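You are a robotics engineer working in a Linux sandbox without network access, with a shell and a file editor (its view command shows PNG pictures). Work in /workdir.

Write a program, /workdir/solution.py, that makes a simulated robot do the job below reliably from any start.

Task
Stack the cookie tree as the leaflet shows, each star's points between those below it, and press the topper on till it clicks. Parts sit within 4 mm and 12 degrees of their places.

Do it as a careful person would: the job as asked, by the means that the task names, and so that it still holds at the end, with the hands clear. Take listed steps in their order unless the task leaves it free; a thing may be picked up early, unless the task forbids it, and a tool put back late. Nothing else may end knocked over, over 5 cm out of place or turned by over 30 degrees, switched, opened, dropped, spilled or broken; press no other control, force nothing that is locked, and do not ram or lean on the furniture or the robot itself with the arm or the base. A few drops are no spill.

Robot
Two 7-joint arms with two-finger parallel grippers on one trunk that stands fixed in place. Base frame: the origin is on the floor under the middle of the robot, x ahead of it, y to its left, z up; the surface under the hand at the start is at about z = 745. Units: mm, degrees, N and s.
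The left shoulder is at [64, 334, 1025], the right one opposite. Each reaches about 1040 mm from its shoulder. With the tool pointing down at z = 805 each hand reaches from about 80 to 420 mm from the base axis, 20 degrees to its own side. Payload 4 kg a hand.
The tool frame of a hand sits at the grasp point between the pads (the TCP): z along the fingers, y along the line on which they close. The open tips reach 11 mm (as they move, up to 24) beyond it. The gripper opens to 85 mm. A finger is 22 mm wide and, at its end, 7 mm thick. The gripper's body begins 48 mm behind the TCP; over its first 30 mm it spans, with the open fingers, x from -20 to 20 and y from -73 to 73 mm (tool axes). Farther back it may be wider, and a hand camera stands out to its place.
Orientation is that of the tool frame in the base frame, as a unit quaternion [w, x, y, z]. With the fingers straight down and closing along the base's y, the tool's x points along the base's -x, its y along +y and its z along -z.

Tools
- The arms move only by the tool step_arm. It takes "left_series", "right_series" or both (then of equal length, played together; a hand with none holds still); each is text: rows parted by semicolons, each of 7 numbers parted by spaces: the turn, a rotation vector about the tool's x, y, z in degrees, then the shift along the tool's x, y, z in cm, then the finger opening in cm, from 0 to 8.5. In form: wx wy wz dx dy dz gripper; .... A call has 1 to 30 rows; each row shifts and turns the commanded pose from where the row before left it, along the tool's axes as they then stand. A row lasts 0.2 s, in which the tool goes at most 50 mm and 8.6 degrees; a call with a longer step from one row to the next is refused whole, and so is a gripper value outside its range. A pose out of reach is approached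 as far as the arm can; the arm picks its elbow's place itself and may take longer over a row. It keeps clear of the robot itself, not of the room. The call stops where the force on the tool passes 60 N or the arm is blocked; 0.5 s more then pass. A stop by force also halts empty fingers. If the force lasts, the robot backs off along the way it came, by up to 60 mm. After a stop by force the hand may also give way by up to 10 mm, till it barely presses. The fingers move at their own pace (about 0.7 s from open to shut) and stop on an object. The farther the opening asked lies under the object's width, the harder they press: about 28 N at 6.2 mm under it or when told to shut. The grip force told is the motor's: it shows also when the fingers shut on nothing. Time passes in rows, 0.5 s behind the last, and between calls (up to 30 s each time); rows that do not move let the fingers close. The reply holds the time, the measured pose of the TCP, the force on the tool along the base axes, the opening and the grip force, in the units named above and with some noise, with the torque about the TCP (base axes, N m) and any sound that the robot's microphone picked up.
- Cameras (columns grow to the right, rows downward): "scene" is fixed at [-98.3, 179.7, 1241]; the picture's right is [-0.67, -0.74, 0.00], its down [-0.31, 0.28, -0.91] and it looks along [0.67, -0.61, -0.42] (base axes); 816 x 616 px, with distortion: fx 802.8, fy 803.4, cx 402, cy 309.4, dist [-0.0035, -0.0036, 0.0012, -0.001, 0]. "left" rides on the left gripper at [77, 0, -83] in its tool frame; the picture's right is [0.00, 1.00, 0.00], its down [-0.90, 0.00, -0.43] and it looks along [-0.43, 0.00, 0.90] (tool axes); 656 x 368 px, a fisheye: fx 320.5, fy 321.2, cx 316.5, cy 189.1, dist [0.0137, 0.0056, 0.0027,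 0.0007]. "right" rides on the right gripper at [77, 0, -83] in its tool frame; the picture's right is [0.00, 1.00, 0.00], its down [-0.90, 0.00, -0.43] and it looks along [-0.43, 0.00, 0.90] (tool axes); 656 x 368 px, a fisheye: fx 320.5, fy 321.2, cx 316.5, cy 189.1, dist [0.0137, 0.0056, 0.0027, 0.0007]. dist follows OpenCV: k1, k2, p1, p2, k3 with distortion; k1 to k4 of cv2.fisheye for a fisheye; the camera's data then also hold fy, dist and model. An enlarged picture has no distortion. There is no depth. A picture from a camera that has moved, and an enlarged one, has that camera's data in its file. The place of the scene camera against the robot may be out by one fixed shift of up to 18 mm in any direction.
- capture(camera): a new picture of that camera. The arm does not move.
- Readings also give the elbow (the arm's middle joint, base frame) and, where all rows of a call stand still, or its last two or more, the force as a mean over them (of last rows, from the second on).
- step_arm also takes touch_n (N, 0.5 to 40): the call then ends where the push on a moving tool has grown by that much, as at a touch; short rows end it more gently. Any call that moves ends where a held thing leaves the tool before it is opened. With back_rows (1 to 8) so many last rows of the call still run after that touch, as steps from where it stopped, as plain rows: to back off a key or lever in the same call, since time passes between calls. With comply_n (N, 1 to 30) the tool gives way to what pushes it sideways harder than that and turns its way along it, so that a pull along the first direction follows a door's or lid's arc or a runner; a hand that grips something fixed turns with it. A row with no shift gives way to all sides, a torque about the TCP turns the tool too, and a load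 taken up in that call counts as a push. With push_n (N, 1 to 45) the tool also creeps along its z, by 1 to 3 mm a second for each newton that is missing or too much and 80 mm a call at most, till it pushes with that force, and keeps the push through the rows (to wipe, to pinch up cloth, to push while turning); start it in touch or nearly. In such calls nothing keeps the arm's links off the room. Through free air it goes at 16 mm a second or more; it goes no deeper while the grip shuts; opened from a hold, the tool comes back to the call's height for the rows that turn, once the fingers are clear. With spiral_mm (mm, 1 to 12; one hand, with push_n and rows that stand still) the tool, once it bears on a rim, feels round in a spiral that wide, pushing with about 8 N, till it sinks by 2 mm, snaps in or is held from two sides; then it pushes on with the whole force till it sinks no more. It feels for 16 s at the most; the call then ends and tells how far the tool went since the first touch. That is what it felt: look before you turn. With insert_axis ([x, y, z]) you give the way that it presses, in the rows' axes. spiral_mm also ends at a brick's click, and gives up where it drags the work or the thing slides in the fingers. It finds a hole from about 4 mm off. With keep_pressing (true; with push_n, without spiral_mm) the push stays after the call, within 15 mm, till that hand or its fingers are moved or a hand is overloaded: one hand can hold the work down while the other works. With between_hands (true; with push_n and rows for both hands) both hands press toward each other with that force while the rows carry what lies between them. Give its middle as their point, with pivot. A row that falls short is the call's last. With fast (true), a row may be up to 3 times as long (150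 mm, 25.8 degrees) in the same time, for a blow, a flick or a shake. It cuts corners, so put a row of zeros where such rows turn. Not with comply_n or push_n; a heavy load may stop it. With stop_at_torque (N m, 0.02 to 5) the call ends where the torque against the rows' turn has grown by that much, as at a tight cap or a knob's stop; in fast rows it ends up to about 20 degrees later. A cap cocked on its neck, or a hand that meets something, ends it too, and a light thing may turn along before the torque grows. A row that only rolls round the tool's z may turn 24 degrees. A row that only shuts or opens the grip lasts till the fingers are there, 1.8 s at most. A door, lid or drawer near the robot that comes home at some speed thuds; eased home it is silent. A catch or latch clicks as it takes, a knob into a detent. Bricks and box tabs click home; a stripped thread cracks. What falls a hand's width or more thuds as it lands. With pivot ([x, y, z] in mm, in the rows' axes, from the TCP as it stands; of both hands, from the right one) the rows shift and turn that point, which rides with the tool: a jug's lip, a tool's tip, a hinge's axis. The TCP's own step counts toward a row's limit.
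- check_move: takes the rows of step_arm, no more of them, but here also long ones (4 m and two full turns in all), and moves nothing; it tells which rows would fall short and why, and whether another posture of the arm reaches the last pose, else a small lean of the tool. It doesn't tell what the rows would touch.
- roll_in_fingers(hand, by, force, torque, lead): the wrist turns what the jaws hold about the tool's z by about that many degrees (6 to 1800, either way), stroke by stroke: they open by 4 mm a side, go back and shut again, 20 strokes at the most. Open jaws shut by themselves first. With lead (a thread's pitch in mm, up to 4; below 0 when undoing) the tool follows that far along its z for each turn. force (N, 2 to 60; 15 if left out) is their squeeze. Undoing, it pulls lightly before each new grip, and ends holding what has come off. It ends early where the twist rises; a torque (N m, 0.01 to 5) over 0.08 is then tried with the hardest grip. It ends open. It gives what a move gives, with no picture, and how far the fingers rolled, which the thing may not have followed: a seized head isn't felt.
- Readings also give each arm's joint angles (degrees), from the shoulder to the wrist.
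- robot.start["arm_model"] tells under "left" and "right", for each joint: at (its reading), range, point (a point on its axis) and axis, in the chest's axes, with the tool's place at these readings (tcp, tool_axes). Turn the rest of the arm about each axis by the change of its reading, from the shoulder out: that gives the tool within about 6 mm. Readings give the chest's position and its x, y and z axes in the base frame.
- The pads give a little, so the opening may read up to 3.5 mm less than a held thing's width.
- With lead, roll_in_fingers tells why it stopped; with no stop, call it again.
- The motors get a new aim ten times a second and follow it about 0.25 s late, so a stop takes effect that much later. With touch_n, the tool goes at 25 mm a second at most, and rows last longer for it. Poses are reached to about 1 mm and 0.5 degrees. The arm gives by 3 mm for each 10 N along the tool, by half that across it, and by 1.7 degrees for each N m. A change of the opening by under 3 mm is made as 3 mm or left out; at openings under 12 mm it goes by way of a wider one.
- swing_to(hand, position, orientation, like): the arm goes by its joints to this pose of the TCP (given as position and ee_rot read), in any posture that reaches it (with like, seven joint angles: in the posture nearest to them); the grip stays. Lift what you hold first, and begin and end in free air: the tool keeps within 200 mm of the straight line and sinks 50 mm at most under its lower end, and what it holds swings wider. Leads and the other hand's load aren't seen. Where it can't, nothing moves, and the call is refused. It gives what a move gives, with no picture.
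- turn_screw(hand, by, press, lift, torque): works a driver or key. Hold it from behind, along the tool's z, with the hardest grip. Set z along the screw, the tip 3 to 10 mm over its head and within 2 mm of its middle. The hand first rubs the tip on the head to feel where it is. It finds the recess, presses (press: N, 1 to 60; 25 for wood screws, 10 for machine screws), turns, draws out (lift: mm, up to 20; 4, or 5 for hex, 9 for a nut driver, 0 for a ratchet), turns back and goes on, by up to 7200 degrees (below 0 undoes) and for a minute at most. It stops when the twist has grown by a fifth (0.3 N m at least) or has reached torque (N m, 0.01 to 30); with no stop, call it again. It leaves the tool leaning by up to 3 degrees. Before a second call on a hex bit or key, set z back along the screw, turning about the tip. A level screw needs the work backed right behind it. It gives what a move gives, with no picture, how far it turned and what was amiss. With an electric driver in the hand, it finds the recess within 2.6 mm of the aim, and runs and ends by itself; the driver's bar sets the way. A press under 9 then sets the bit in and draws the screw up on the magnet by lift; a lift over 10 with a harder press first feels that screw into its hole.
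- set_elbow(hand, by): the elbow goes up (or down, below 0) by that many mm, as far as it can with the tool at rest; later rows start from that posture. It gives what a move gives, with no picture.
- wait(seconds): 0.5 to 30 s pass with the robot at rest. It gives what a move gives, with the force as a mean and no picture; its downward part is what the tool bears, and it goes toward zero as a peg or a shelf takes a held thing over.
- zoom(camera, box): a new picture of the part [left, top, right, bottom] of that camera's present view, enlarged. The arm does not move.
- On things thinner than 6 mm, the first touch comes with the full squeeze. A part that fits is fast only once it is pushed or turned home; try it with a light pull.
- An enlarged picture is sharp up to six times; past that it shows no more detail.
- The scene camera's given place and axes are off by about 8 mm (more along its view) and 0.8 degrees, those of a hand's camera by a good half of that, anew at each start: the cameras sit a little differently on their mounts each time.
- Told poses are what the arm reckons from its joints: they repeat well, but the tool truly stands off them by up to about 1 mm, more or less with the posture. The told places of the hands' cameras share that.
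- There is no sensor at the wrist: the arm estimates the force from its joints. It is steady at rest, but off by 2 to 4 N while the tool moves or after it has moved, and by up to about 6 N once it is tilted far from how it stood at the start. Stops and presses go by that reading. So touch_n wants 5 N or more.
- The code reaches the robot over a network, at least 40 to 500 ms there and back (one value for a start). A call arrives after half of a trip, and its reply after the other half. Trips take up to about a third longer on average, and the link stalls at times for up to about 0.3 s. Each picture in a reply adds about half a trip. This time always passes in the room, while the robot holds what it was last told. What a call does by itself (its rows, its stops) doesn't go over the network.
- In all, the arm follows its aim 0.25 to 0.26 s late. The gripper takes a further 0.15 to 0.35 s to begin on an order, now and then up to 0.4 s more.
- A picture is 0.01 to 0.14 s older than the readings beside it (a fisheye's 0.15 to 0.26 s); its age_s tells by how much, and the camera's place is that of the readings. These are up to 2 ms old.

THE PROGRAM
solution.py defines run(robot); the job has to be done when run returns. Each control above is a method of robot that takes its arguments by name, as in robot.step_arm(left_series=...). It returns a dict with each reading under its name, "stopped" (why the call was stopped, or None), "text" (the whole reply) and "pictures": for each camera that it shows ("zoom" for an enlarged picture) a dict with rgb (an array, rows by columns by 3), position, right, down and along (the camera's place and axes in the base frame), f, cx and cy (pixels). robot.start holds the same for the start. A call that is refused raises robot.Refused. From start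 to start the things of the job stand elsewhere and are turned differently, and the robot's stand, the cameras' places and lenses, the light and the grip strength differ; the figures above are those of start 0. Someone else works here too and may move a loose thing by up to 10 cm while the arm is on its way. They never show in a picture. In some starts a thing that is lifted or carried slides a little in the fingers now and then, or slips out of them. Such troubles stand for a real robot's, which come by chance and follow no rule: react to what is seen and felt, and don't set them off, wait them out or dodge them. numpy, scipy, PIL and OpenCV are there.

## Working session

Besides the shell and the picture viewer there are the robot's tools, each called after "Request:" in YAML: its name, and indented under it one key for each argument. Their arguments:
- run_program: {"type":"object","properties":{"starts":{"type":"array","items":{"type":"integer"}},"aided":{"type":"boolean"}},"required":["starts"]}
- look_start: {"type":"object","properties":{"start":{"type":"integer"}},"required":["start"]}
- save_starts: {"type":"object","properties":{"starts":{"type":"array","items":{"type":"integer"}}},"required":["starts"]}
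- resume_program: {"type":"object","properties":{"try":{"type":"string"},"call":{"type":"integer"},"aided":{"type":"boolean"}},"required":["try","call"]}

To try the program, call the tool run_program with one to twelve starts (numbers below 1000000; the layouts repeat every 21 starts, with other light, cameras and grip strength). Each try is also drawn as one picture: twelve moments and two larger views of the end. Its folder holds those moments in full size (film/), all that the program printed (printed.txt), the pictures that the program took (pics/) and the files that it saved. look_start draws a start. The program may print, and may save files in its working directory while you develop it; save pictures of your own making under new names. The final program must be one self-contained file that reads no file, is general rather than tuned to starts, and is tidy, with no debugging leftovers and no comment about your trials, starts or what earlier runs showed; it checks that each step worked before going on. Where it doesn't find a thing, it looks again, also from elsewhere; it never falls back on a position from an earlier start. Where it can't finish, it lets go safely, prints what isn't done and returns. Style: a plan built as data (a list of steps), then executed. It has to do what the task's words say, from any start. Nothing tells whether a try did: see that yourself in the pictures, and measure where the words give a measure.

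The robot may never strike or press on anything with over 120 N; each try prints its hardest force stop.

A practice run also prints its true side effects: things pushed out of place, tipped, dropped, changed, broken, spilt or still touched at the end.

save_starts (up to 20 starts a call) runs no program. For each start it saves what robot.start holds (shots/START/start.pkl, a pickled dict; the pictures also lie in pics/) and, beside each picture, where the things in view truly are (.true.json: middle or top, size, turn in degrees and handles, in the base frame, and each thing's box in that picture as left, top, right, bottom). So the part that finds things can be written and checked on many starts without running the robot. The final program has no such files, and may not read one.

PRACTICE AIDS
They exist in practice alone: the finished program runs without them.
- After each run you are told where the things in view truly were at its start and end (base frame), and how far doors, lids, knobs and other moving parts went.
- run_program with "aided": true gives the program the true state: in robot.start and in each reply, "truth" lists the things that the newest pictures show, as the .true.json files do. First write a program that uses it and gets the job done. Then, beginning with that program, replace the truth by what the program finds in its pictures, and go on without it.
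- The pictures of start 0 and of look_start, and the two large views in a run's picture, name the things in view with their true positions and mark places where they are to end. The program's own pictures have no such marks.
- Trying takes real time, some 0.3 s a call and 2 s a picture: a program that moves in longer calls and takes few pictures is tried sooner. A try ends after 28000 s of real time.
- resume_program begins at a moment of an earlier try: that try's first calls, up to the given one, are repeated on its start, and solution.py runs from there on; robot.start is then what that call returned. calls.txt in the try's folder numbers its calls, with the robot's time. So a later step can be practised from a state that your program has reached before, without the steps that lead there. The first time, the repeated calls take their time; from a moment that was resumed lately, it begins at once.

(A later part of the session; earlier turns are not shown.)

```bash
cd /workdir && cat src/f_scene.py
```

```text
# ---------------------------------------------------------------- what stands where, and room for the hand

SAFE_HEIGHT, HOVER = TIP_HEIGHT + 20, 80
MARGINS = {12: 0, 7: 1, 4: 2.5, 2: 5}
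SHUT = Grip(None, 0, 0, 0)


class Relief:
    """The height of what stands on each square mm of the table, everything widened by a margin."""
    CORNER, SIZE = np.array([0, -1400]), np.array([1200, 1900])

    def __init__(self, solids, margin):
        self.heights = np.full(self.SIZE[::-1], TABLE, np.float32)
        for solid in sorted(solids, key=lambda solid: solid[:, 2].max()):
            hull, top = cv2.convexHull(self.cells(solid)), float(solid[:, 2].max())
            cv2.fillConvexPoly(self.heights, hull, top)
            cv2.polylines(self.heights, [hull], True, top, 2 * margin)

    def cells(self, points):
        return (points[:, :2] - self.CORNER).round().clip(0, self.SIZE - 1).astype(np.int32)

    def under(self, points):
        columns, rows = self.cells(points).T
        return self.heights[rows, columns]

    def room(self, points):
        """How far the points could sink before one of them touches something."""
        return (points[:, 2] - self.under(points)).min()

    def hides(self, point, eye):
        return self.room(point + unit(eye - point) * np.arange(0, length(eye - point), 2)[:, None]) < 0


class Scene:
    """The fixtures, the parts stacked so far and the loose parts, as they were last seen."""

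    def __init__(self):
        self.tip = self.leaflet = None
        self.boards, self.risers, self.loose, self.tree = [], [], [], []

    @property
    def stacked_height(self):
        return sum(part.kind.height for part in self.tree)

    def seat(self, kind, yaw):
        """Where a part of this kind comes to lie as the next one on the dowel."""
        return upright(self.tip + UP * (self.stacked_height + kind.foot - DOWEL_LENGTH), yaw)

    def seat_yaws(self, kind):
        """Stars go between the points below. For the others this puts the fingers where there is room."""
        stars = [yaw_of(part.frame) for part in self.tree if part.kind.radius > MINT.radius]
        if not stars:
            first = yaw_of(self.leaflet) + 90
        elif kind is TOPPER:
            first = stars[0]
        else:
            first = stars[-1] + (0 if kind is MINT else 30)
        return first + np.arange(0, 360, 60)

    def missing(self, kinds):
        """Those of the kinds of which a part is neither on the tree nor known to lie about."""
        known = [part.kind for part in self.tree + self.loose]
        return [kind for kind in kinds if known.count(kind) < STACK.count(kind)]

    def add(self, part):
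        """Notes a loose part, and the riser that it must lie on if it is a star clear of its board."""
        if all(apart(part.frame, other.frame) > 11 for other in self.loose + self.tree):
            gap = part.bottom - self.relief(1).under(part.middle[None])[0]
            if part.kind in STARS and lean(part.frame) < 1 and abs(gap - RISER_HEIGHT) < 3:
                self.risers.append(RISER + np.append(part.frame[:2, 3], TABLE + 2 * BOARD_HALF[2]))
            sunk = -gap if gap > -3 or gap > -7 and lean(part.frame) < 4 else TABLE - part.bottom
            part.frame = shifted(part.frame, UP * max(sunk, 0))
            self.loose.append(part)

    def move_tree(self, tip):
        for part in self.tree:
            part.frame = shifted(part.frame, tip - self.tip)
        self.tip = tip

    def solids(self, without=None):
        """All that is known to be on the table, but for the boards and risers."""
        solids = [solid for part in self.tree + self.loose if part is not without for solid in part.solids]
        if self.tip is not None:
            solids += [solid + self.tip for solid in STAND_SOLIDS] + [placed(self.leaflet, strip) for strip in LEAFLET_STRIPS]
        return solids

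    def relief(self, margin, without=None):
        return Relief([placed(board, BOARD.solids[0]) for board in self.boards] + self.risers + self.solids(without), margin)

    def free_spots(self, radius):
        """Points of the table and the boards with level ground and nothing standing on it within the radius."""
        bare, wide = self.relief(1), self.relief(int(radius) + 20)
        spots = grid(range(380, 700, 30), range(-880, -100, 30), [0])
        spots[:, 2] = [bare.under(spot + circle(.6 * radius + 8, 0, 12)).min() for spot in spots]
        return spots[wide.under(spots) < np.minimum(spots[:, 2] + 1, TABLE + 12)]


def awkwardness(spots):
    """The cost of a spot's being nearer or farther than suits the arm best."""
    return abs(length(spots - SHOULDER, axis=-1) - 550) / 30


def ranked(options):
    """Those of the options (cost, ...) that are possible, the cheapest first."""
    return sorted((option for option in options if option[0] < np.inf), key=lambda option: option[0])


class Planner:
    """Rates poses of the hand by the room around it and by the strain on the arm."""

    def __init__(self, scene, without=None):
        self.scene, self.reliefs = scene, {margin: scene.relief(margin, without) for margin in MARGINS}

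    def cost(self, hand, grip):
        """Infinite unless the hand can come down to this pose from above and work its fingers there."""
        if hand[2, 2] > -.3:
            return np.inf
        top = lifted(shifted(hand, UP * HOVER), SAFE_HEIGHT + 50)
        effort, roll = max(strain(hand), strain(top)), posture(hand).roll
        if effort > MOST_STRAIN or abs(posture(top).roll - roll) > 75:
            return np.inf
        points = placed(hand, hand_points(grip.width, grip.width + FINGER_GAP))
        crowding = next((cost for margin, cost in MARGINS.items() if self.reliefs[margin].room(points) > .7), np.inf)
        return crowding + 3 * effort + 20 * (effort > 1) + abs(wrap(roll + 120)) / 100

    def placings(self, kind, grip, held):
        """The ways (cost, seat) to put the part, held so, on the tree."""
        seats = [self.scene.seat(kind, yaw) for yaw in self.scene.seat_yaws(kind) if grip.stacks]
        return ranked((self.cost(seat @ inverse(held), grip), seat) for seat in seats)


def laying(hold):
    """The poses of the hand that lay the held part on the origin, the right way up.

    Where the wrist cannot tilt that far, the part is stood on its edge and laid over, swivelling in the fingers.
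    One that is held by its top and bottom is laid on its side.
    """
    by_ends = abs(hold.frame[1, 2]) > .7
    axis, either_way = hold.frame[:3, 1 if by_ends else 2], by_ends or hold.kind is MINT
    levels = wrap(np.degrees(np.arctan2(-axis[0], -axis[2])) + np.array([0, 180 * either_way]))
    tilt, level = min(zip(levels.clip(-70, 40), levels), key=lambda pair: abs(pair[0] - pair[1]))
    hand, width = pose(axes=pointing(0, tilt)), hold.grip.width
    points, lowest = placed(hand, hold.points), placed(hand, hand_points(width, width + FINGER_GAP))[:, 2].min()
    edge, pads = points[points[:, 2].argmin()], placed(hand, UP * (finger_reach(width) - 4))
    foot = edge + turn(Y * (tilt - level)) @ (points.mean(0) - edge)
    foot[2] = min(edge[2] + .5, lowest - 1)
    first, *arc = [shifted(hand, turn(Y * angle) @ (pads - edge) + edge - pads - foot) for angle in np.linspace(0, tilt - level, 15)]
    return [first] + [step for step in arc if step[2, 3] + lowest > 3]


def grasps(scene, kind, eye, tried):
    """The ways (cost, part, its frame as the grip needs it, grip) to take a part of this kind.

    The camera, at `eye` on the hand, should see the part, and the hand should not come as it did in `tried`.
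    """
    planner, options = Planner(scene), []
    costs = [min([cost for cost, _ in planner.placings(kind, grip, inverse(grip.hand))], default=50)
             for grip in kind.grips]
    for part in [part for part in scene.loose if part.kind is kind]:
        planner, itself = Planner(scene, without=part), Relief(part.solids, 1)
        sights = part.middle + circle(kind.radius / 2, 5, 4)
        for frame in [part.frame @ symmetry for symmetry in kind.turns]:
            for grip, placing in zip(kind.grips, costs):
                hand = frame @ grip.hand
                cost = planner.cost(hand, grip)
                if cost < np.inf and itself.room(placed(hand, hand_points(grip.width + FINGER_GAP))) > 0:
                    hidden = sum(planner.reliefs[2].hides(point, placed(hand, eye)) for point in sights)
                    again = sum(apart(hand, old) < 25 and abs(swing_between(old, hand)) < 45 for old in tried)
                    options.append((cost + grip.cost + placing + 3 * hidden + 20 * again, part, frame, grip))
    return ranked(options)


def shoves(scene, part):
    """The ways (cost, pose of the shut hand beside the part, shift) to push it toward open ground."""
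    before, after, ground = Planner(scene), Planner(scene, without=part), scene.relief(0, without=part)
    spots, options = scene.free_spots(part.kind.radius), []
    for angle, lift in grid(range(0, 360, 15), (2.5, 7.5, 14.5)):
        ahead, upper = heading(angle), part.points[part.points[:, 2] > part.bottom + lift + 3]
        rooms = [ground.room(part.points + ahead * travel) for travel in range(0, 51, 10)]
        if not len(upper) or min(rooms) < min(rooms[0], 0) - 1.5:
            continue
        middle = (upper.min(0) + upper.max(0)) / 2
        behind = np.append((middle - ahead * (((middle - upper) @ ahead).max() + 20))[:2], part.bottom + lift)
        rest = (length((spots - part.middle - ahead * 45)[:, :2], axis=1) / 5 + 2 * awkwardness(spots)).min(initial=500)
        for azimuth, tilt in grid(angle + np.array([-120, -90, -60, 60, 90, 120]), (0, 20, 40, 55)):
            hand = upright(behind, azimuth) @ pinch(UP * 11 * np.sin(np.radians(tilt)), tilt, 0, (11, 0))
            cost = before.cost(hand, SHUT)
            if cost < np.inf:
                cost += sum(after.cost(shifted(hand, ahead * travel), SHUT) for travel in (20, 40, 60)) / 3
                options.append((cost + rest + lift / 5, hand, ahead * 60))
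    return ranked(options)
```

```bash
cd /workdir && sed -n 1,270p src/g_job.py
```

```text
# ---------------------------------------------------------------- the job

PARKED = pose((350, 330, 1100), pointing(0, 0))
HIGH_AND_NEAR = pose((370, -450, 1100), pointing(45, 0))
SURVEY = [pose(position, pointing(azimuth, tilt)) for position, azimuth, tilt in (
    ((370, -450, 1020), 5, 0), ((370, -790, 1020), 0, 0), ((580, -760, 1040), 0, 18),
    ((610, -450, 1040), 10, 15), ((590, -110, 1040), 35, 15), ((380, -120, 1020), 50, 0))]
NEAR_EDGE = [pose(position, pointing(azimuth, -12)) for position, azimuth in (((330, -260, 1020), 48), ((330, -700, 1020), 0))]
CALIBRATION = [(40, (0, 0, 130)), (40, (10, 55, 70)), (40, (10, -55, 70)), (40, (50, 0, 70)),
               (130, (20, 0, 80)), (220, (20, 0, 80))]
SEARCHES = [(STARS, green_spots), ([TOPPER], gold_spots), *[([kind], odd_spots) for kind in (MINT, *STARS)]]


class Job:
    def __init__(self, robot):
        self.left, self.arm = Arm(robot, 'left'), Arm(robot, 'right')
        self.camera, self.scene = Camera(self.arm), Scene()
        self.hold = self.overview = None
        self.surveys, self.tried, self.blanks, self.clicked = 0, [], {}, False

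    # ---- getting about

    def body(self):
        """Points of the hand and of what it holds, in the tool frame."""
        return np.vstack([hand_points(self.arm.grip), *(self.hold.solids if self.hold else [])])

    def route(self, goal):
        """The ways up, across and down to the goal; with a detour if the wrist needs one.

        The way across leads above the dowel. Far out it is only as high as the arm gets, or as the things below need.
        """
        start, relief, body = self.arm.aim, self.scene.relief(15), self.body()
        near = apart(start, goal) < 130 and abs(swing_between(start, goal)) < 15
        stride, twist = (25, 6) if self.hold else (40, 8)
        for knots in ([start, goal], [start, eased(start), eased(goal), goal]):
            steps = through([lifted(knot, TABLE if near else SAFE_HEIGHT + 20) for knot in knots], stride, twist)
            floors = maximum_filter1d([step[2, 3] - relief.room(placed(step, body)) + 10 for step in steps], 3)
            droop = max(step[2, 3] - placed(step, body)[:, 2].min() for step in steps)
            height = max(floors.max(), droop + (TABLE if near else SAFE_HEIGHT))
            steps = [raised(lifted(step, height), floor) for step, floor in zip(steps, floors)]
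            if near or max(map(strain, steps)) <= max(1, strain(steps[0]), strain(steps[-1])):
                break
        across = [step for leg in zip(steps, steps[1:]) for step in way(*leg, stride=1.2 * stride, twist=twist + .5)]
        return way(start, steps[0], stride=stride), across, way(steps[-1], goal, stride=20)

    def cross(self, goal):
        """Goes up and across to the goal, and gives the way down that remains."""
        up, across, down = self.route(goal)
        self.arm.move(*up, up[-1], *across)
        return down if apart(across[-1], goal) > .5 else []

    def travel(self, goal):
        down = self.cross(goal)
        if self.arm.turned_over:
            self.cross(HIGH_AND_NEAR)
            self.arm.turn_back()
            down = self.cross(goal)
        if down:
            self.arm.move(*down, touch_n=8)

    def can_reach(self, goal):
        return self.arm.reaches([step for leg in self.route(goal) for step in leg])

    def rise(self):
        lowest = placed(self.arm.aim, self.body())[:, 2].min()
        self.arm.follow(way(self.arm.aim, shifted(self.arm.aim, UP * max(0, SAFE_HEIGHT + 20 - lowest)), stride=12))

    def park_left_arm(self):
        above = raised(self.left.aim, 1060)
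        self.left.move(*way(self.left.aim, above), *way(above, PARKED))

    # ---- finding the things

    def survey(self):
        """Wide pictures of the table, which show the fixtures.

        Later ones are taken from slightly other places and take in the near edge, where a part may have rolled.
        """
        again = self.surveys > 0
        offset, views = heading(130 * self.surveys) * 25 * again, []
        self.surveys += 1
        for hand in SURVEY + NEAR_EDGE * again:
            self.travel(shifted(hand, offset))
            views.append(self.camera.capture())
        self.find_fixtures(views)
        return views

    def find_fixtures(self, views):
        scene = self.scene
        stand, leaflet = find_stand(views, scene.tip if scene.tree else None), find_leaflet(views)
        if scene.tip is None and min(stand.support, leaflet.support) < .25:
            raise Trouble('the stand or the leaflet was not found')
        if leaflet.support >= .25:
            scene.leaflet = leaflet.frame
        if stand.support >= .25 and not (scene.tree and apart(stand.frame, pose(scene.tip)) < 12):
            scene.move_tree(stand.frame[:3, 3])
        scene.boards = [board.frame for board in find_boards(views) if board.support > .25]

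    def calibrate_camera(self):
        """Looks at the giant star from six sides to learn how the camera sits on the hand.

        That takes the star to lie on its riser. If it does not, the dowel's height shows by how much.
        """
        views, giant = self.survey(), STARS[0]
        spots = green_spots(views, self.scene.solids(), giant.radius)
        if not spots:
            raise Trouble('no star was found')
        middle, close_ups = spots[0] - UP * 11, []
        self.scene.loose = [Part(giant, pose(middle))]
        for azimuth, offset in CALIBRATION:
            azimuth += bearing(middle - SHOULDER)
            hand = pose(placed(upright(middle + UP * 5, azimuth), offset), pointing(azimuth, 0))
            self.travel(shifted(hand, UP * max(0, 15 - self.scene.relief(30).room(placed(hand, self.body())))))
            close_ups.append(self.camera.zoom(middle + circle(giant.radius, 11, 12), 18))
        self.scene.loose = []
        rough = locate(giant.shape, [shifted(rest, middle) for rest in giant.rests], close_ups[:1], 25).frame
        correction = calibrate(giant.shape, upright([*rough[:2, 3], middle[2]], yaw_of(rough)), close_ups)
        if correction is None:
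            raise Trouble('the pictures of the giant star do not agree')
        self.correct_camera(correction, views)
        error = self.sight_dowel(self.vantage(self.scene.tip))[0][2] - TIP_HEIGHT
        if abs(error) > 2.5:
            self.correct_camera(shifted(correction, self.camera.told_mount[2, :3] * error), views)

    def correct_camera(self, correction, views):
        self.camera.correction, self.overview = correction, views
        for view in views:
            view.camera = view.told @ correction
        self.find_fixtures(views)

    def novelty(self, azimuth):
        """Favours another side after each fresh survey, so that a retry does not repeat what failed."""
        return np.cos(np.radians(azimuth - 110 * self.surveys)) * (self.surveys > 1)

    def vantage(self, point):
        """A pose of the hand above everything that shows the point well."""
        relief, body, options = self.scene.relief(45), self.body(), []
        for azimuth, tilt in grid(range(20, 350, 25), (0, 15, 30)):
            hand = self.camera.facing(point, pointing(azimuth + bearing(point - SHOULDER), tilt), 100)
            sight = placed(hand, self.camera.eye) - point
            hand = shifted(hand, sight * max(.9, (SAFE_HEIGHT + 1 - placed(hand, body)[:, 2].min()) / sight[2]))
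            eye = placed(hand, self.camera.eye)
            effort = max(strain(shifted(hand, hand[:3, 1] * side)) for side in (-35, 35))
            if effort < 1 and relief.room(placed(hand, body)) > 15:
                hidden = relief.hides(point + unit(eye - point) * 70, eye)
                detour = abs(swing_between(self.arm.aim, hand)) / 150
                options.append((effort + tilt / 18 + detour + 5 * hidden - self.novelty(azimuth), hand))
        return min(options, key=lambda option: option[0], default=(0, None))[1]

    def pair_of_views(self, hand, points, margin):
        """Enlarged pictures of the points from both sides of this pose of the hand."""
        if hand is None:
            raise Trouble('the camera cannot get there')
        views = []
        for place in sorted((shifted(hand, hand[:3, 1] * side) for side in (-35, 35)), key=lambda place: apart(place, self.arm.aim)):
            self.travel(place)
            views.append(self.camera.zoom(points, margin))
        return views

    def inspect(self, ground, kinds):
        """Looks closely at a spot, and gives the part that lies on it if it is of one of the kinds."""
        size = max(kind.radius for kind in kinds)
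        hand = self.vantage(ground + UP * size / 2)
        if hand is None:
            return None
        return identify(kinds, ground, self.pair_of_views(hand, ground + lathed((size, 0), (size / 2, 1.6 * size)), 22))

    def map_table(self):
        """Finds all loose parts. Those that still show where they were need no second look."""
        scene, views = self.scene, self.overview or self.survey()
        known, scene.loose, self.overview = scene.loose, [], None
        for kinds, spots_in in SEARCHES:
            if not scene.missing(kinds):
                continue
            masks = scene.solids() + (scene.risers if spots_in is odd_spots else [])
            spots, misses_left = spots_in(views, masks, max(kind.radius for kind in kinds))[:15], 4
            blanks = self.blanks.setdefault((spots_in, kinds[0]), [])
            for part in known:
                if part.kind in scene.missing(kinds) and any(length((part.middle - spot)[:2]) < 14 for spot in spots):
                    scene.add(part)
            for spot in sorted(spots, key=lambda spot: sum(length(spot - blank) < 20 for blank in blanks) // 2):
                taken = any(length((part.middle - spot)[:2]) < part.kind.radius + 5 for part in scene.loose)
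                if scene.missing(kinds) and misses_left and not taken:
                    part = self.inspect(np.append(spot[:2], scene.relief(1).under(spot[None])), scene.missing(kinds))
                    if part:
                        scene.add(part)
                    else:
                        misses_left -= 1
                        blanks.append(spot)

    def find_parts(self):
        for _ in range(2):
            if self.scene.missing(STACK):
                self.map_table()

    def find_again(self, level):
        """Looks for the part of this level on the dowel, where it may have slid down, and then on the table."""
        scene, kind = self.scene, STACK[level]
        seat = scene.seat(kind, 0)
        part = self.inspect(seat[:3, 3] - UP * kind.foot, [kind]) if scene.missing([kind]) else None
        if part is None or apart(part.frame, seat) > 5 or lean(part.frame) > 8:
            self.map_table()
        elif kind is MINT or self.clicked or kind in STARS and abs(wrap(yaw_of(part.frame) - scene.seat_yaws(kind)[0], 60)) < 5:
            scene.tree.append(Part(kind, scene.seat(kind, yaw_of(part.frame))))
        else:
            scene.loose.append(part)

    def look_at(self, kind, frame, margin):
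        return self.camera.zoom(Part(kind, frame).points, margin)

    def follow_up(self, kind, frame, views, reach):
        """The pose of a part that the newest of the views must show near `frame`."""
        shape = kind.seen_as(frame, *[view.eye for view in views])
        fit = refine(shape, slide(shape, frame, views[-1], reach).frame, views, [2, 2, 1.5, 2, 2, 4], reaches=FAR)
        if fit.support < (CLEAR_SIGHT if shape is kind.shape else FAIR_SIGHT):
            raise Trouble(f'the {kind.name} is not where it was')
        return settled(shape, fit, views).frame

    def sight_dowel(self, hand):
        """The dowel's tip as seen from beside this pose of the hand, and the line of sight to it."""
        tip, shown = self.scene.tip, min(40, DOWEL_LENGTH - self.scene.stacked_height - 4)
        views = self.pair_of_views(hand, tip - np.outer([0, shown], UP), 16)
        guesses = [pose(tip + offset) for offset in sorted(grid(*[range(-16, 17, 4)] * 2, [0]), key=length)]
        fit = locate(Dowel(shown), guesses, views, 3, tilt=0)
        if fit.support < CLEAR_SIGHT:
            raise Trouble('the dowel is not where it was')
        return fit.frame[:3, 3], fit.frame[:3, 3] - (views[0].eye + views[1].eye) / 2

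    def find_dowel(self, hand):
        tip, sight = self.sight_dowel(hand)
        if abs(tip[2] - TIP_HEIGHT) > 4:
            raise Trouble('the tip of the dowel was not found')
        self.scene.move_tree(tip + sight / sight[2] * (TIP_HEIGHT - tip[2]) / 2)

    # ---- taking a part

    def choose_grasp(self, kind):
        for _, part, frame, grip in grasps(self.scene, kind, self.camera.eye, self.tried)[:12]:
            self.tried.append(frame @ grip.hand)
            if self.can_reach(frame @ grip.hand):
                return part, frame, grip
        if any(self.push_clear(part) for part in self.scene.loose if part.kind is kind):
            raise Trouble(f'the {kind.name} had to be pushed into the open')
        raise Trouble(f'no {kind.name} was found that the hand can take')

    def push_clear(self, part):
        """Pushes the part toward open ground with the shut fingers, and tells whether there was a way to."""
        for _, hand, shift in shoves(self.scene, part)[:12]:
            if self.can_reach(hand):
                self.arm.grip = 0
                self.travel(hand)
                self.scene.loose.remove(part)
                self.arm.feel(shifted(hand, shift), force=9, stride=5)
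                return True
        return False

    def pick(self, kind):
        part, frame, grip = self.choose_grasp(kind)
        self.arm.grip = grip.width + FINGER_GAP
        hand, relief = frame @ grip.hand, self.scene.relief(15)
        self.scene.loose.remove(part)
        self.travel(max((shifted(hand, UP * HOVER + hand[:3, 1] * side) for side in (-30, 30, 0)),
                        key=lambda place: min(relief.room(placed(place, self.body())), 20) - strain(place) + apart(place, hand)))
        views = [self.look_at(kind, frame, 14)]
        frame = self.follow_up(kind, frame, views, 10)
        self.arm.glide(shifted(frame @ grip.hand, UP * HOVER))
        if self.arm.feel(shifted(frame @ grip.hand, UP * 6), force=6):
            raise Trouble(f'the hand met something on its way to the {kind.name}')
        views.append(self.look_at(kind, frame, 8))
        frame = self.follow_up(kind, frame, views, 4)
```

```bash
cd /workdir && sed -n 270,506p src/g_job.py
```

```text
        frame = self.follow_up(kind, frame, views, 4)
        self.arm.feel(frame @ grip.hand, force=6, stride=3)
        self.arm.set_grip(grip.width - grip.squeeze)
        self.hold = Hold(kind, inverse(self.arm.hand) @ frame, grip)
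        self.gauge(frame)
        self.arm.glide(shifted(self.arm.aim, UP * 20), stride=7)
        self.check_hold()
        self.tried = []

    def gauge(self, frame):
        """Learns how the grip deforms the part, while it still lies where it was measured."""
        hold, view = self.hold, self.look_at(self.hold.kind, frame, 8)
        spread = [.3, 1, .3, .5, .5, 2] if lean(frame) < 1 else [.7, 1, .7, 3, 3, 3]
        fit = refine(hold.kind.seen_as(frame, view.eye), frame, [view], spread, view.hand[:3, :3], (3, *FAR), give=(3, 3, 4))
        if fit.support > FAIR_SIGHT:
            hold.frame, hold.stretch = inverse(view.hand) @ fit.frame, fit.stretch

    def lost_hold(self):
        return abs(self.arm.opening - self.hold.grip.width) > 4.5

    def check_hold(self):
        """Measures how the part sits in the fingers now, and gives its pose."""
        hold, kind = self.hold, self.hold.kind
        if self.lost_hold():
            raise Trouble(f'the {kind.name} is not in the fingers')
        view = self.look_at(kind, self.arm.hand @ hold.frame, 12)
        expected = view.hand @ hold.frame

        def fitted(guess, spread, reaches):
            shape = kind.seen_as(guess, view.eye)
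            return refine(shape, guess, [view], spread, view.hand[:3, :3], reaches, hold.stretch, (0, 0, 0))

        fit = fitted(expected, [1, 1, 1, 1, 1.5, 1], NEAR)
        if fit.support < .68:
            pads = view.hand @ pose(UP * (finger_reach(hold.grip.width) - 8))
            pivoted = [pads @ pose(axes=turn(Y * angle)) @ inverse(pads) @ expected for angle in range(-50, 51, 5)]
            slid = [slide(kind.seen_as(guess, view.eye), guess, view, 10, level=False) for guess in pivoted]
            other = best(fitted(guess.frame, [3, 2, 3, 2, 6, 2], FAR) for guess in sorted(slid, key=lambda fit: fit.support)[-5:])
            fit = other if other.support > fit.support + .15 else fit
        if fit.support < FAIR_SIGHT:
            raise Trouble(f'the {kind.name} has moved too far in the fingers')
        if apart(fit.frame, expected) > 1.2 or lean(inverse(expected) @ fit.frame) > 2:
            hold.frame = inverse(view.hand) @ fit.frame
        return view.hand @ hold.frame

    # ---- putting it on the tree

    def over(self, seat, height):
        """The hand's pose that holds the part in line with its seat, its underside so high above the tip."""
        position = self.scene.tip + UP * (height + self.hold.kind.foot)
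        return pose(position, seat[:3, :3]) @ inverse(self.hold.frame)

    def lookout(self, seat):
        """The pose over the seat from which the dowel is measured."""
        low = self.over(seat, 20)
        return lifted(low, low[2, 3] + 40)

    def height_of(self, frame):
        return frame[2, 3] - self.hold.kind.foot - self.scene.tip[2]

    def put_on_dowel(self, lower):
        """Lines the part up over the dowel and has it lowered, afresh if it shifts or catches. Gives its seat."""
        hold = self.hold
        for _ in range(4):
            placings = Planner(self.scene).placings(hold.kind, hold.grip, hold.frame)
            seat = next((seat for _, seat in placings if self.can_reach(self.lookout(seat))), None)
            if seat is None or hold.kind.seen_as(hold.frame, self.camera.eye) is not hold.kind.shape:
                raise Trouble(f'the {hold.kind.name} cannot go on the dowel as it is held')
            self.find_dowel(self.lookout(seat))
            if self.line_up(seat) and lower(seat):
                return seat
            self.rise()
            self.check_hold()
        raise Trouble(f'the {hold.kind.name} does not go down the dowel')

    def line_up(self, seat):
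        """Brings the part to just above the tip, and tells whether there is still room for the hand below."""
        self.check_hold()
        self.arm.glide(self.over(seat, 18))
        self.arm.home_in(self.over(seat, 10))
        self.check_hold()
        self.arm.home_in(self.over(seat, 3))
        return Planner(self.scene).cost(seat @ inverse(self.hold.frame), self.hold.grip) < np.inf

    def thread(self, seat):
        """Lowers the part down the dowel in stages, and tells whether it got to its seat."""
        bottom = self.scene.stacked_height + .5 - DOWEL_LENGTH
        for height in [*np.linspace(-13, bottom, int((-13 - bottom) / 60) + 2), bottom]:
            self.arm.feel(self.over(seat, height), force=6, stride=4)
            now = self.check_hold()
            if self.height_of(now) < bottom + 2 and lean(now) < 8:
                return True
            if self.height_of(now) > -10 or lean(now) > 6:
                return False
        return False

    def press_home(self, seat):
        """Presses the topper on, and tells whether it clicked or, failing that, withstands a light pull."""
        self.arm.sounds = ''
        self.arm.feel(self.over(seat, -16), force=6, stride=2)
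        now = self.check_hold()
        if self.height_of(now) > -9 or lean(now) > 6:
            return False
        for force in (24, 32):
            if not self.clicked:
                self.arm.press(force)
                self.clicked = 'snap' in self.arm.sounds or 'click' in self.arm.sounds
        self.clicked = self.clicked or self.arm.feel(shifted(self.arm.aim, UP * 5), force=5, stride=1)
        return self.clicked

    def release(self):
        self.arm.set_grip(max(self.hold.grip.width, self.arm.opening) + FINGER_GAP)
        self.hold = None
        self.arm.glide(shifted(self.arm.aim, UP * 12 - self.arm.aim[:3, 2] * 25), stride=10)

    def confirm_seated(self, kind, yaw):
        seat = self.scene.seat(kind, yaw)
        view = self.look_at(kind, seat, 10)
        fit = refine(kind.shape, slide(kind.shape, seat, view, 3).frame, [view], [1, 1, 1, 1, 1, 5])
        askew = kind in STARS and abs(wrap(yaw_of(fit.frame) - yaw)) > 5
        if fit.support < FAIR_SIGHT or apart(fit.frame, seat) > 4 or lean(fit.frame) > 6 or askew:
            raise Trouble(f'the {kind.name} is not on its seat')
        self.scene.tree.append(Part(kind, self.scene.seat(kind, yaw_of(fit.frame))))

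    def stack(self, level):
        kind = STACK[level]
        if len(self.scene.tree) == level:
            self.pick(kind)
            seat = self.put_on_dowel(self.press_home if kind is TOPPER else self.thread)
            self.release()
            self.confirm_seated(kind, yaw_of(seat))

    def top_off(self, level):
        if not self.clicked:
            self.true_up()
        self.stack(level)

    # ---- after trouble

    def true_up(self):
        """Looks the tree over and turns back, from the bottom up, any star that has been knocked askew."""
        tree, seen = self.scene.tree, copy(self.scene)
        points = np.vstack([part.points for part in tree])
        for _ in range(len(STARS) + 2):
            seen.tree = as_seen(tree, self.pair_of_views(self.vantage(tree[4].middle), points, 6))
            errors = [(star, wrap(yaw_of(part.frame) - yaw_of(star.frame), 60)) for part, star in zip(tree, seen.tree)]
            askew = [(star, angle) for star, angle in errors if abs(angle) > 5]
            if not askew:
                return
            self.turn_star(seen, *askew[0])
        raise Trouble('the stars do not stay as they are turned')

    def turn_star(self, scene, star, angle):
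        """Takes a star of the tree by the very ends of two points, clear of those above, and turns it about the dowel."""
        planner, kind, options = Planner(scene, without=star), star.kind, []
        for frame, grip, out in product(star.frame @ kind.turns, kind.grips[:2], (0, 5, 10)):
            arc = [frame @ upright((0, 0, 0), yaw) @ grip.hand @ pose(X * out) for yaw in np.linspace(0, angle, 15)]
            options.append((grip.cost + planner.cost(arc[0], grip) + planner.cost(arc[-1], grip), arc, frame, grip))
        for _, arc, frame, grip in ranked(options)[:12]:
            if self.can_reach(arc[0]):
                self.arm.grip = grip.width + FINGER_GAP
                self.travel(arc[0])
                self.arm.set_grip(grip.width - grip.squeeze)
                self.hold = Hold(kind, inverse(self.arm.hand) @ frame, grip)
                self.arm.follow(arc + arc[-1:], touch_n=12)
                return self.release()
        raise Trouble(f'the {kind.name} is askew, and there is no room to turn it')

    def set_down(self):
        """Lays what the hand holds on a free and level patch, each time turned somewhat differently."""
        hold, scene, options = self.hold, self.scene, []
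        planner, path = Planner(scene), laying(hold)
        for spot in scene.free_spots(hold.kind.radius):
            for azimuth in range(0, 360, 30):
                hands = [upright(spot, azimuth) @ step for step in path]
                cost = planner.cost(hands[0], hold.grip) + planner.cost(hands[-1], hold.grip)
                options.append((cost + awkwardness(spot) - 3 * self.novelty(azimuth), hands))
        hands = next((hands for _, hands in ranked(options)[:12] if self.can_reach(hands[0])), None)
        if hands is None:
            raise Trouble(f'there is no room to lay the {hold.kind.name} down')
        self.travel(shifted(hands[0], UP * 30))
        self.arm.feel(hands[0], force=6, stride=4)
        self.arm.follow([shifted(self.arm.aim, (hand - hands[0])[:3, 3]) for hand in hands], touch_n=12)
        self.release()

    def free_hand(self):
        """Brings the hand, empty and open, above everything."""
        if self.hold and (self.clicked or self.lost_hold()):
            self.release()
        self.rise()
        if self.hold:
            self.set_down()
            self.rise()
        self.arm.set_grip(WIDE_OPEN)

    def clear_hands(self):
        self.free_hand()
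        self.travel(SURVEY[0])


# ---------------------------------------------------------------- the plan

Step = namedtuple('Step', 'what action arguments before_retry', defaults=[(), None])

PLAN = [
    Step('park the left arm', Job.park_left_arm),
    Step('calibrate the camera', Job.calibrate_camera),
    Step('find the parts', Job.find_parts),
    *[Step(f'put on part {level + 1}, the {kind.name}', Job.stack, (level,), Job.find_again) for level, kind in enumerate(STACK[:-1])],
    Step('true up the stars and press the topper on', Job.top_off, (len(STACK) - 1,), Job.find_again),
    Step('clear the hands', Job.clear_hands),
]
TRIES = 14


def carry_out(job, step, troubles):
    for attempt in range(TRIES):
        try:
            if attempt:
                job.free_hand()
                if step.before_retry:
                    step.before_retry(job, *step.arguments)
            step.action(job, *step.arguments)
            return True
        except troubles as trouble:
            print(f'{step.what}: {trouble}')
    return False


def run(robot):
    job, troubles = Job(robot), (Trouble, robot.Refused)
    for number, step in enumerate(PLAN):
        if not carry_out(job, step, troubles):
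            carry_out(job, PLAN[-1], troubles)
            print('Not done:', '; '.join(step.what for step in PLAN[number:-1]))
            return
    print('The cookie tree is done.')
```

```bash
cd /workdir && ls runs/031_start152 runs/031_start152/film | head -60; cat dev/hooks.py | head -330
```

```text
runs/031_start152:
calls.txt
film
film.png
log.txt
o001.jpg
o002.jpg
o003.jpg
o004.jpg
o005.jpg
o006.jpg
o007.jpg
o008.jpg
o009.jpg
o010.jpg
o011.jpg
o012.jpg
o013.jpg
o014.jpg
o015.jpg
o016.jpg
o017.jpg
o018.jpg
o019.jpg
o020.jpg
o021.jpg
o022.jpg
o023.jpg
o024.jpg
o025.jpg
o026.jpg
o027.jpg
o028.jpg
o029.jpg
o030.jpg
o031.jpg
o032.jpg
o033.jpg
o034.jpg
o035.jpg
o036.jpg
o037.jpg
o038.jpg
o039.jpg
o040.jpg
o041.jpg
o042.jpg
o043.jpg
o044.jpg
o045.jpg
o046.jpg
o047.jpg
o048.jpg
o049.jpg
o050.jpg
o051.jpg
o052.jpg
o053.jpg
o054.jpg
o055.jpg


# ======== dev hooks
import sys, os, time, pickle, traceback
np.set_printoptions(precision=1, suppress=True, linewidth=220)
_S = dict(t=0, n=0, pic=0, truth=None, call=0)
def _log(*a): print(f"[{_S['t']:6.1f} c{_S['call']}]", *a, file=_S['f'], flush=True)
def _fr(f): return None if f is None else f"{f[:3,3]} y{yaw_of(f):.1f} l{lean(f):.1f}"
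def _draw(view, shape, frame, tag):
    im = view.colour[..., ::-1].astype(np.uint8).copy()
    if frame is not None:
        for p in visible_outline(shape, frame, view)[1]: cv2.circle(im, tuple(np.round(p * 16).astype(int)), 16, (255, 255, 0), -1, cv2.LINE_AA, 4)
    cv2.putText(im, tag, (4, im.shape[0] - 8), 0, .8, (255, 255, 255), 2)
    cv2.imwrite(f'o{view.index:03d}.jpg', im)
class _Robot:
    def __init__(s, r): s.r = r; s.start = r.start; s.Refused = r.Refused
    def __getattr__(s, name):
        def call(**k):
            r = getattr(s.r, name)(**k); _S['call'] += 1
            _S['t'] = r.get('time_s', _S['t']); _S['truth'] = r.get('truth') or _S['truth']
            if name == 'check_move':
                if 'short' in r['text']: _log('  check_move', r['text'][:300])
            elif 'right_position' in r:
                o = {a: b for a, b in k.items() if 'series' not in a}
                _log('   .', name, sum(v.count(';') + 1 for a, v in k.items() if 'series' in a), o or '', r['right_position'], 'F', r['right_wrist_force'], 'op', r['right_opening'], r['right_grip_force'], 'q', [round(q) for q in r['right_joint angles']], r.get('heard') or '', 'STOP ' + r['stopped'] if r['stopped'] else '')
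            return r
        return call
def _wrap(owner, name, after=None, before=None):
    f = globals()[name] if owner is None else getattr(owner, name)
    def g(*a, **k):
        if before: before(*a, **k)
        r = f(*a, **k)
        if after: after(r, *a, **k)
        return r
    if owner is None: globals()[name] = g
    else: setattr(owner, name, g)
def _true(frame, name=''):
    T = [t for t in _S['truth'] or [] if name in t['name'] and 'board' not in t['name']]
    if not T or frame is None: return ''
    t = min(T, key=lambda t: length(frame[:3, 3] - t['centre'])); return f"| {t['name'][:9]} {t['centre']} y{t['yaw']} t{t['tilt']}"
def _side(r, j, seat):
    rb = j.arm.robot; P = rb.start['pictures']['scene']; px = Lens(P, Camera.told(P)).project(j.scene.tip - UP * 10)
    p = rb.zoom(camera='scene', box=[int(px[0] - 85), int(px[1] - 64), int(px[0] + 85), int(px[1] + 64)]); _S['pic'] += 1
    _S['side'].append((_S['pic'], KINDS.index(j.hold.kind), j.arm.hand @ j.hold.frame, j.hold.stretch, j.scene.tip, j.arm.hand, j.scene.stacked_height))
class _Abort(Exception): pass
def _count(s, m):
    _S['n'] += 1
    if _S['n'] > _S.get('max', 6) or os.path.exists('/workdir/STOP'): raise _Abort()
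def _view(v, cam, pic):
    _S['pic'] += 1; v.index = _S['pic']; _S['views'].append((v.index, v.hand, cam.correction, cam.arm.opening, _S['truth']))
def _refine(fit, shape, guess, views, *a, **k):
    for v in views:
        if fit.support >= getattr(v, 'bestsup', (0, None))[0] - .1 or v.bestsup[1] != [w.index for w in views]:
            v.bestsup = fit.support, [w.index for w in views]; _S['pend'][v.index] = (v, shape, fit)
    _S['last'] = fit; _S.setdefault('fits', []).append(fit)
    if len(_S['fits']) == 1: _S['guess0'] = guess
def _flush():
    for i, (v, shape, fit) in _S['pend'].items(): _draw(v, shape, fit.frame @ deformation(fit.stretch), f'{i} {fit.support:.2f}')
    _S['pend'] = {}
_wrap(Camera, 'view', _view); _wrap(None, 'refine', _refine); _wrap(Arm, 'follow', before=lambda *a, **k: _flush())
_wrap(None, 'candidates', lambda r, sh, g, views, *a, **k: _log('  locate', type(sh).__name__, [v.index for v in views], [round(float(f.support), 2) for f in r], _fr(best(r).frame)))
_wrap(None, 'calibrate', lambda r, *a: _log('calibration', None if r is None else (r[:3, 3], turn_vector(r[:3, :3]))))
_wrap(None, 'find_stand', lambda r, *a: _log('stand', f'{r.support:.2f}', _fr(r.frame)))
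_wrap(None, 'find_leaflet', lambda r, *a: _log('leaflet', f'{r.support:.2f}', _fr(r.frame)))
_wrap(None, 'find_boards', lambda r, *a: _log('boards', [(round(float(b.support), 2), _fr(b.frame)) for b in r]))
_wrap(None, 'grasps', lambda r, sc, kind, *a: _log('grasps', kind.name, len(r), r and (_fr(r[0][2]), 'hand', _fr(r[0][2] @ r[0][3].hand), 'grip', [g is r[0][3] for g in kind.grips].index(True), 'cost', round(float(r[0][0]), 1))))
_wrap(None, 'shoves', lambda r, sc, part: _log('SHOVES', part.kind.name, len(r), r and (_fr(r[0][1]), r[0][2], r[0][0])))
_wrap(Job, 'inspect', lambda r, j, p, kinds: _log('inspect', p, r and (r.kind.name, _fr(r.frame)), r and _true(r.frame)))
_wrap(Job, 'follow_up', lambda r, j, kind, fr, views, reach: _log('follow_up', [v.index for v in views], f"{_S['last'].support:.2f}", _fr(r), 'moved', (r - fr)[:3, 3], _true(r)))
def _hold(w, j):
    d = j.hold.frame @ inverse(_S['held'])
    f0 = _S['fits'][0]; _log('hold', _S['pic'], [round(float(f.support), 2) for f in _S['fits']], 'local', (f0.frame - _S['guess0'])[:3, 3] @ turn(UP * yaw_of(j.arm.hand)), *(['CHANGE', (j.hold.frame - _S['held'])[:3, 3], turn_vector(d[:3, :3])] if j.hold.frame is not _S['held'] else []), 'tip', w[:3, 3] - j.scene.tip, f'y{yaw_of(w):.1f} l{lean(w):.1f}', _true(w))
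_wrap(Job, 'check_hold', _hold, lambda j: _S.update(held=j.hold.frame, fits=[]))
_wrap(Job, 'gauge', lambda r, j, f: _log('gauge', _S['pic'], f"{_S['last'].support:.2f}", np.array(_S['last'].stretch), (_S['last'].frame - f)[:3, 3], 'vs plan', (j.hold.frame - inverse(j.hold.grip.hand))[:3, 3]))
_wrap(Arm, 'home_in', lambda r, a, g: _log('  home_in', placed(a.hand, [-25, 0, 40]) - placed(g, [-25, 0, 40])))
_wrap(None, 'as_seen', lambda r, tree, V: _log('TREE', [v.index for v in V], [(round(float(wrap(yaw_of(a.frame) - yaw_of(b.frame), 60)), 1), round(float(apart(a.frame, b.frame)), 1)) for a, b in zip(r, tree) if a.kind in STARS], [t['yaw'] for k in STARS for t in _S['truth'] or [] if t['name'].startswith(k.name)]))
_wrap(Job, 'turn_star', before=lambda j, sc, star, a: _log('TURN', star.kind.name, round(float(a), 1)))
_wrap(Job, 'set_down', before=lambda j: _log('SET DOWN'))
_wrap(Job, 'sight_dowel', lambda r, j, h: _log('dowel', r[0], 'was', j.scene.tip, 'hand', _fr(h), _true(pose(j.scene.tip), 'marble')))
_wrap(Job, 'confirm_seated', lambda r, j, kind, yaw: _log('SEATED', kind.name, _S['pic'], f"{_S['last'].support:.2f}", (_S['last'].frame - j.scene.tree[-1].frame)[:3, 3], f"dyaw {wrap(yaw_of(_S['last'].frame) - yaw):.1f}", _true(_S['last'].frame)))
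_wrap(None, 'carry_out', before=lambda j, s, t: _log('=====', s.what, f"(real {time.time() - _S['t0']:.0f})"))
_wrap(Trouble, '__init__', before=lambda s, m: _log('TROUBLE', m, 'pic', _S['pic'], 'last fit', _S.get('last') and (round(float(_S['last'].support), 2), _fr(_S['last'].frame))))
_wrap(Trouble, '__init__', after=lambda r, s, m: _count(s, m))
KINDS = STARS + [MINT, TOPPER]
def _save(j, step, t):
    sc = j.scene; P = lambda L: [(KINDS.index(p.kind), p.frame) for p in L]
    pickle.dump(dict(what=step.what, tip=sc.tip, leaflet=sc.leaflet, boards=sc.boards, risers=sc.risers, loose=P(sc.loose), tree=P(sc.tree), corr=j.camera.correction, tm=j.camera.told_mount, count=j.camera.count, aim=j.arm.aim, grip=j.arm.grip, surveys=j.surveys), open(f"state{_S['call']:03d}.pkl", 'wb'))
def _load(robot, f):
    d = pickle.load(open(f, 'rb')); j = Job.__new__(Job)
    j.left = j.arm = Arm(robot, 'right'); j.camera = Camera.__new__(Camera); j.scene = sc = Scene(); j.hold = j.overview = None; j.clicked = False; j.tried = []; j.blanks = {}; j.surveys = d['surveys']
    c = j.camera; c.arm, c.correction, c.told_mount, c.count = j.arm, d['corr'], d['tm'], d['count']; c.picture = robot.capture(camera='right')['pictures']['right']; _S['pic'] += 1
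    j.arm.aim, j.arm.grip = d['aim'], d['grip']; P = lambda L: [Part(KINDS[k], f) for k, f in L]
    sc.tip, sc.leaflet, sc.boards, sc.risers, sc.loose, sc.tree = d['tip'], d['leaflet'], d['boards'], d['risers'], P(d['loose']), P(d['tree'])
    return j, [s.what for s in PLAN].index(d['what'])
_wrap(None, 'carry_out', before=_save)
def _stress(robot):
    global TRIES
    cfg = eval(open('/workdir/STRESS').read()); n = 0
    while True:
        try: os.mkdir(f"/tmp/stress_{cfg['id']}_{n}"); break
        except FileExistsError: n += 1
    mode = cfg['modes'][n % len(cfg['modes'])]; rng = np.random.default_rng([cfg['id'], n]); _S.update(max=99, limit=cfg['limit']); _log('STRESS', n, mode)
    quota = [0] * 12 + [5] if mode == 'topper' else [int(rng.random() < (cfg['mint'] if k is MINT else cfg['star'])) for k in STACK]
    plain = Job.travel
    def travel(j, goal):
        level = len(j.scene.tree)
        if j.hold and sys._getframe(1).f_code.co_name == 'pair_of_views' and quota[level]:
            quota[level] -= 1; up, across, _ = j.route(goal); P = up + across; k = int(rng.integers(2, len(P) - 2))
            j.arm.move(*P[:k]); j.arm.grip = min(85, j.hold.grip.width + 15); j.arm.follow(P[k:k + 4]); raise Trouble(f'INJECTED DROP {j.hold.kind.name} at {P[k][:3, 3]}')
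        plain(j, goal)
    Job.travel = travel
    if mode == 'late': quota[:] = [0] * 12 + [cfg['topper']]; TRIES = 25
    if mode in ('knock', 'edge'):
        quota[:] = [0] * 12 + [int(mode == 'knock')]
        off = {2 * int(k): float(rng.choice([-1, 1]) * rng.uniform(8, 29)) for k in ([n % 6, rng.integers(6)] if n % 2 else [n % 6])}; _log('ASKEW', off)
        yaws, conf = Scene.seat_yaws, Job.confirm_seated
        Scene.seat_yaws = lambda sc, kind: yaws(sc, kind) + off.get(len(sc.tree), 0)
        def confirm(j, kind, yaw):
            conf(j, kind, yaw); p = j.scene.tree[-1]; p.frame = p.frame @ upright((0, 0, 0), -off.get(len(j.scene.tree) - 1, 0))
        Job.confirm_seated = confirm
    if mode == 'edge':
        left = {int(rng.choice([1, 3, 5, 7, 9, 11])), 12}; put = Job.put_on_dowel
        def put_on_dowel(j, lower):
            if len(j.scene.tree) in left:
                left.remove(len(j.scene.tree)); p = (rng.uniform(240, 290), rng.choice([rng.uniform(-850, -600), rng.uniform(-200, -120)]), 815)
                j.travel(pose(p, pointing(bearing(p - SHOULDER) + 70, 0))); j.arm.set_grip(50); raise Trouble(f'INJECTED EDGE DROP at {p}')
            return put(j, lower)
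        Job.put_on_dowel = put_on_dowel
    if mode == 'flip':
        def flip(j):
            for k in range(2):
                for p, az in (((573, -90, 1040), 35), ((363, -101, 1020), 50), ((300, -843, 959), 100 * k), ((611, -127, 1041), 35)):
                    j.travel(pose(p, pointing(az, 0)))
            raise _Abort()
        PLAN[1:] = [Step('survey', Job.survey), Step('flip', flip)]
    if mode == 'topper':
        def fake(j):
            for k in STACK[:12]: j.scene.tree.append(Part(k, j.scene.seat(k, j.scene.seat_yaws(k)[0])))
        PLAN[3:15] = [Step('fake tree', fake)]; TRIES = 25
_wrap(Arm, 'follow', before=lambda *a, **k: time.time() - _S['t0'] > _S.get('limit', 1e9) and (_ for _ in ()).throw(_Abort()))
_run = run
def run(robot):
    _S.update(f=open('log.txt', 'w'), t0=time.time(), views=[], pend={}, side=[])
    if robot.start.get('time_s', 1) > 0 or 'left_position' not in robot.start:
        st = dict(robot.wait(seconds=.5)); st['pictures'] = {c: robot.capture(camera=c)['pictures'][c] for c in ('right', 'left', 'scene')}; robot.start = st
    if os.path.exists('/workdir/STRESS'): _stress(robot)
    try: _run(_Robot(robot))
    except _Abort: _log('ABORT')
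    except Exception: _log(traceback.format_exc()); raise
    finally: _flush(); pickle.dump(_S['views'], open('views.pkl', 'wb')); pickle.dump(_S['side'], open('side.pkl', 'wb'))
```

```bash
cd /workdir && wc -l runs/031_start152/log.txt; tail -30 runs/031_start152/printed.txt | cut -c1-400; grep -n 'part 9\|part 11\|part 12\|true up' runs/031_start152/log.txt | cut -c1-200
```

```text
635 runs/031_start152/log.txt
true up the stars and press the topper on: INJECTED DROP topper at [ 519.1 -795.5  888. ]
The cookie tree is done.
399:[ 534.2 c359] ===== put on part 9, the small star (real 1069)
461:[ 610.1 c417] ===== put on part 11, the tiny star (real 1269)
492:[ 646.2 c446] ===== put on part 12, the mint (real 1363)
523:[ 684.6 c475] ===== true up the stars and press the topper on (real 1456)
```

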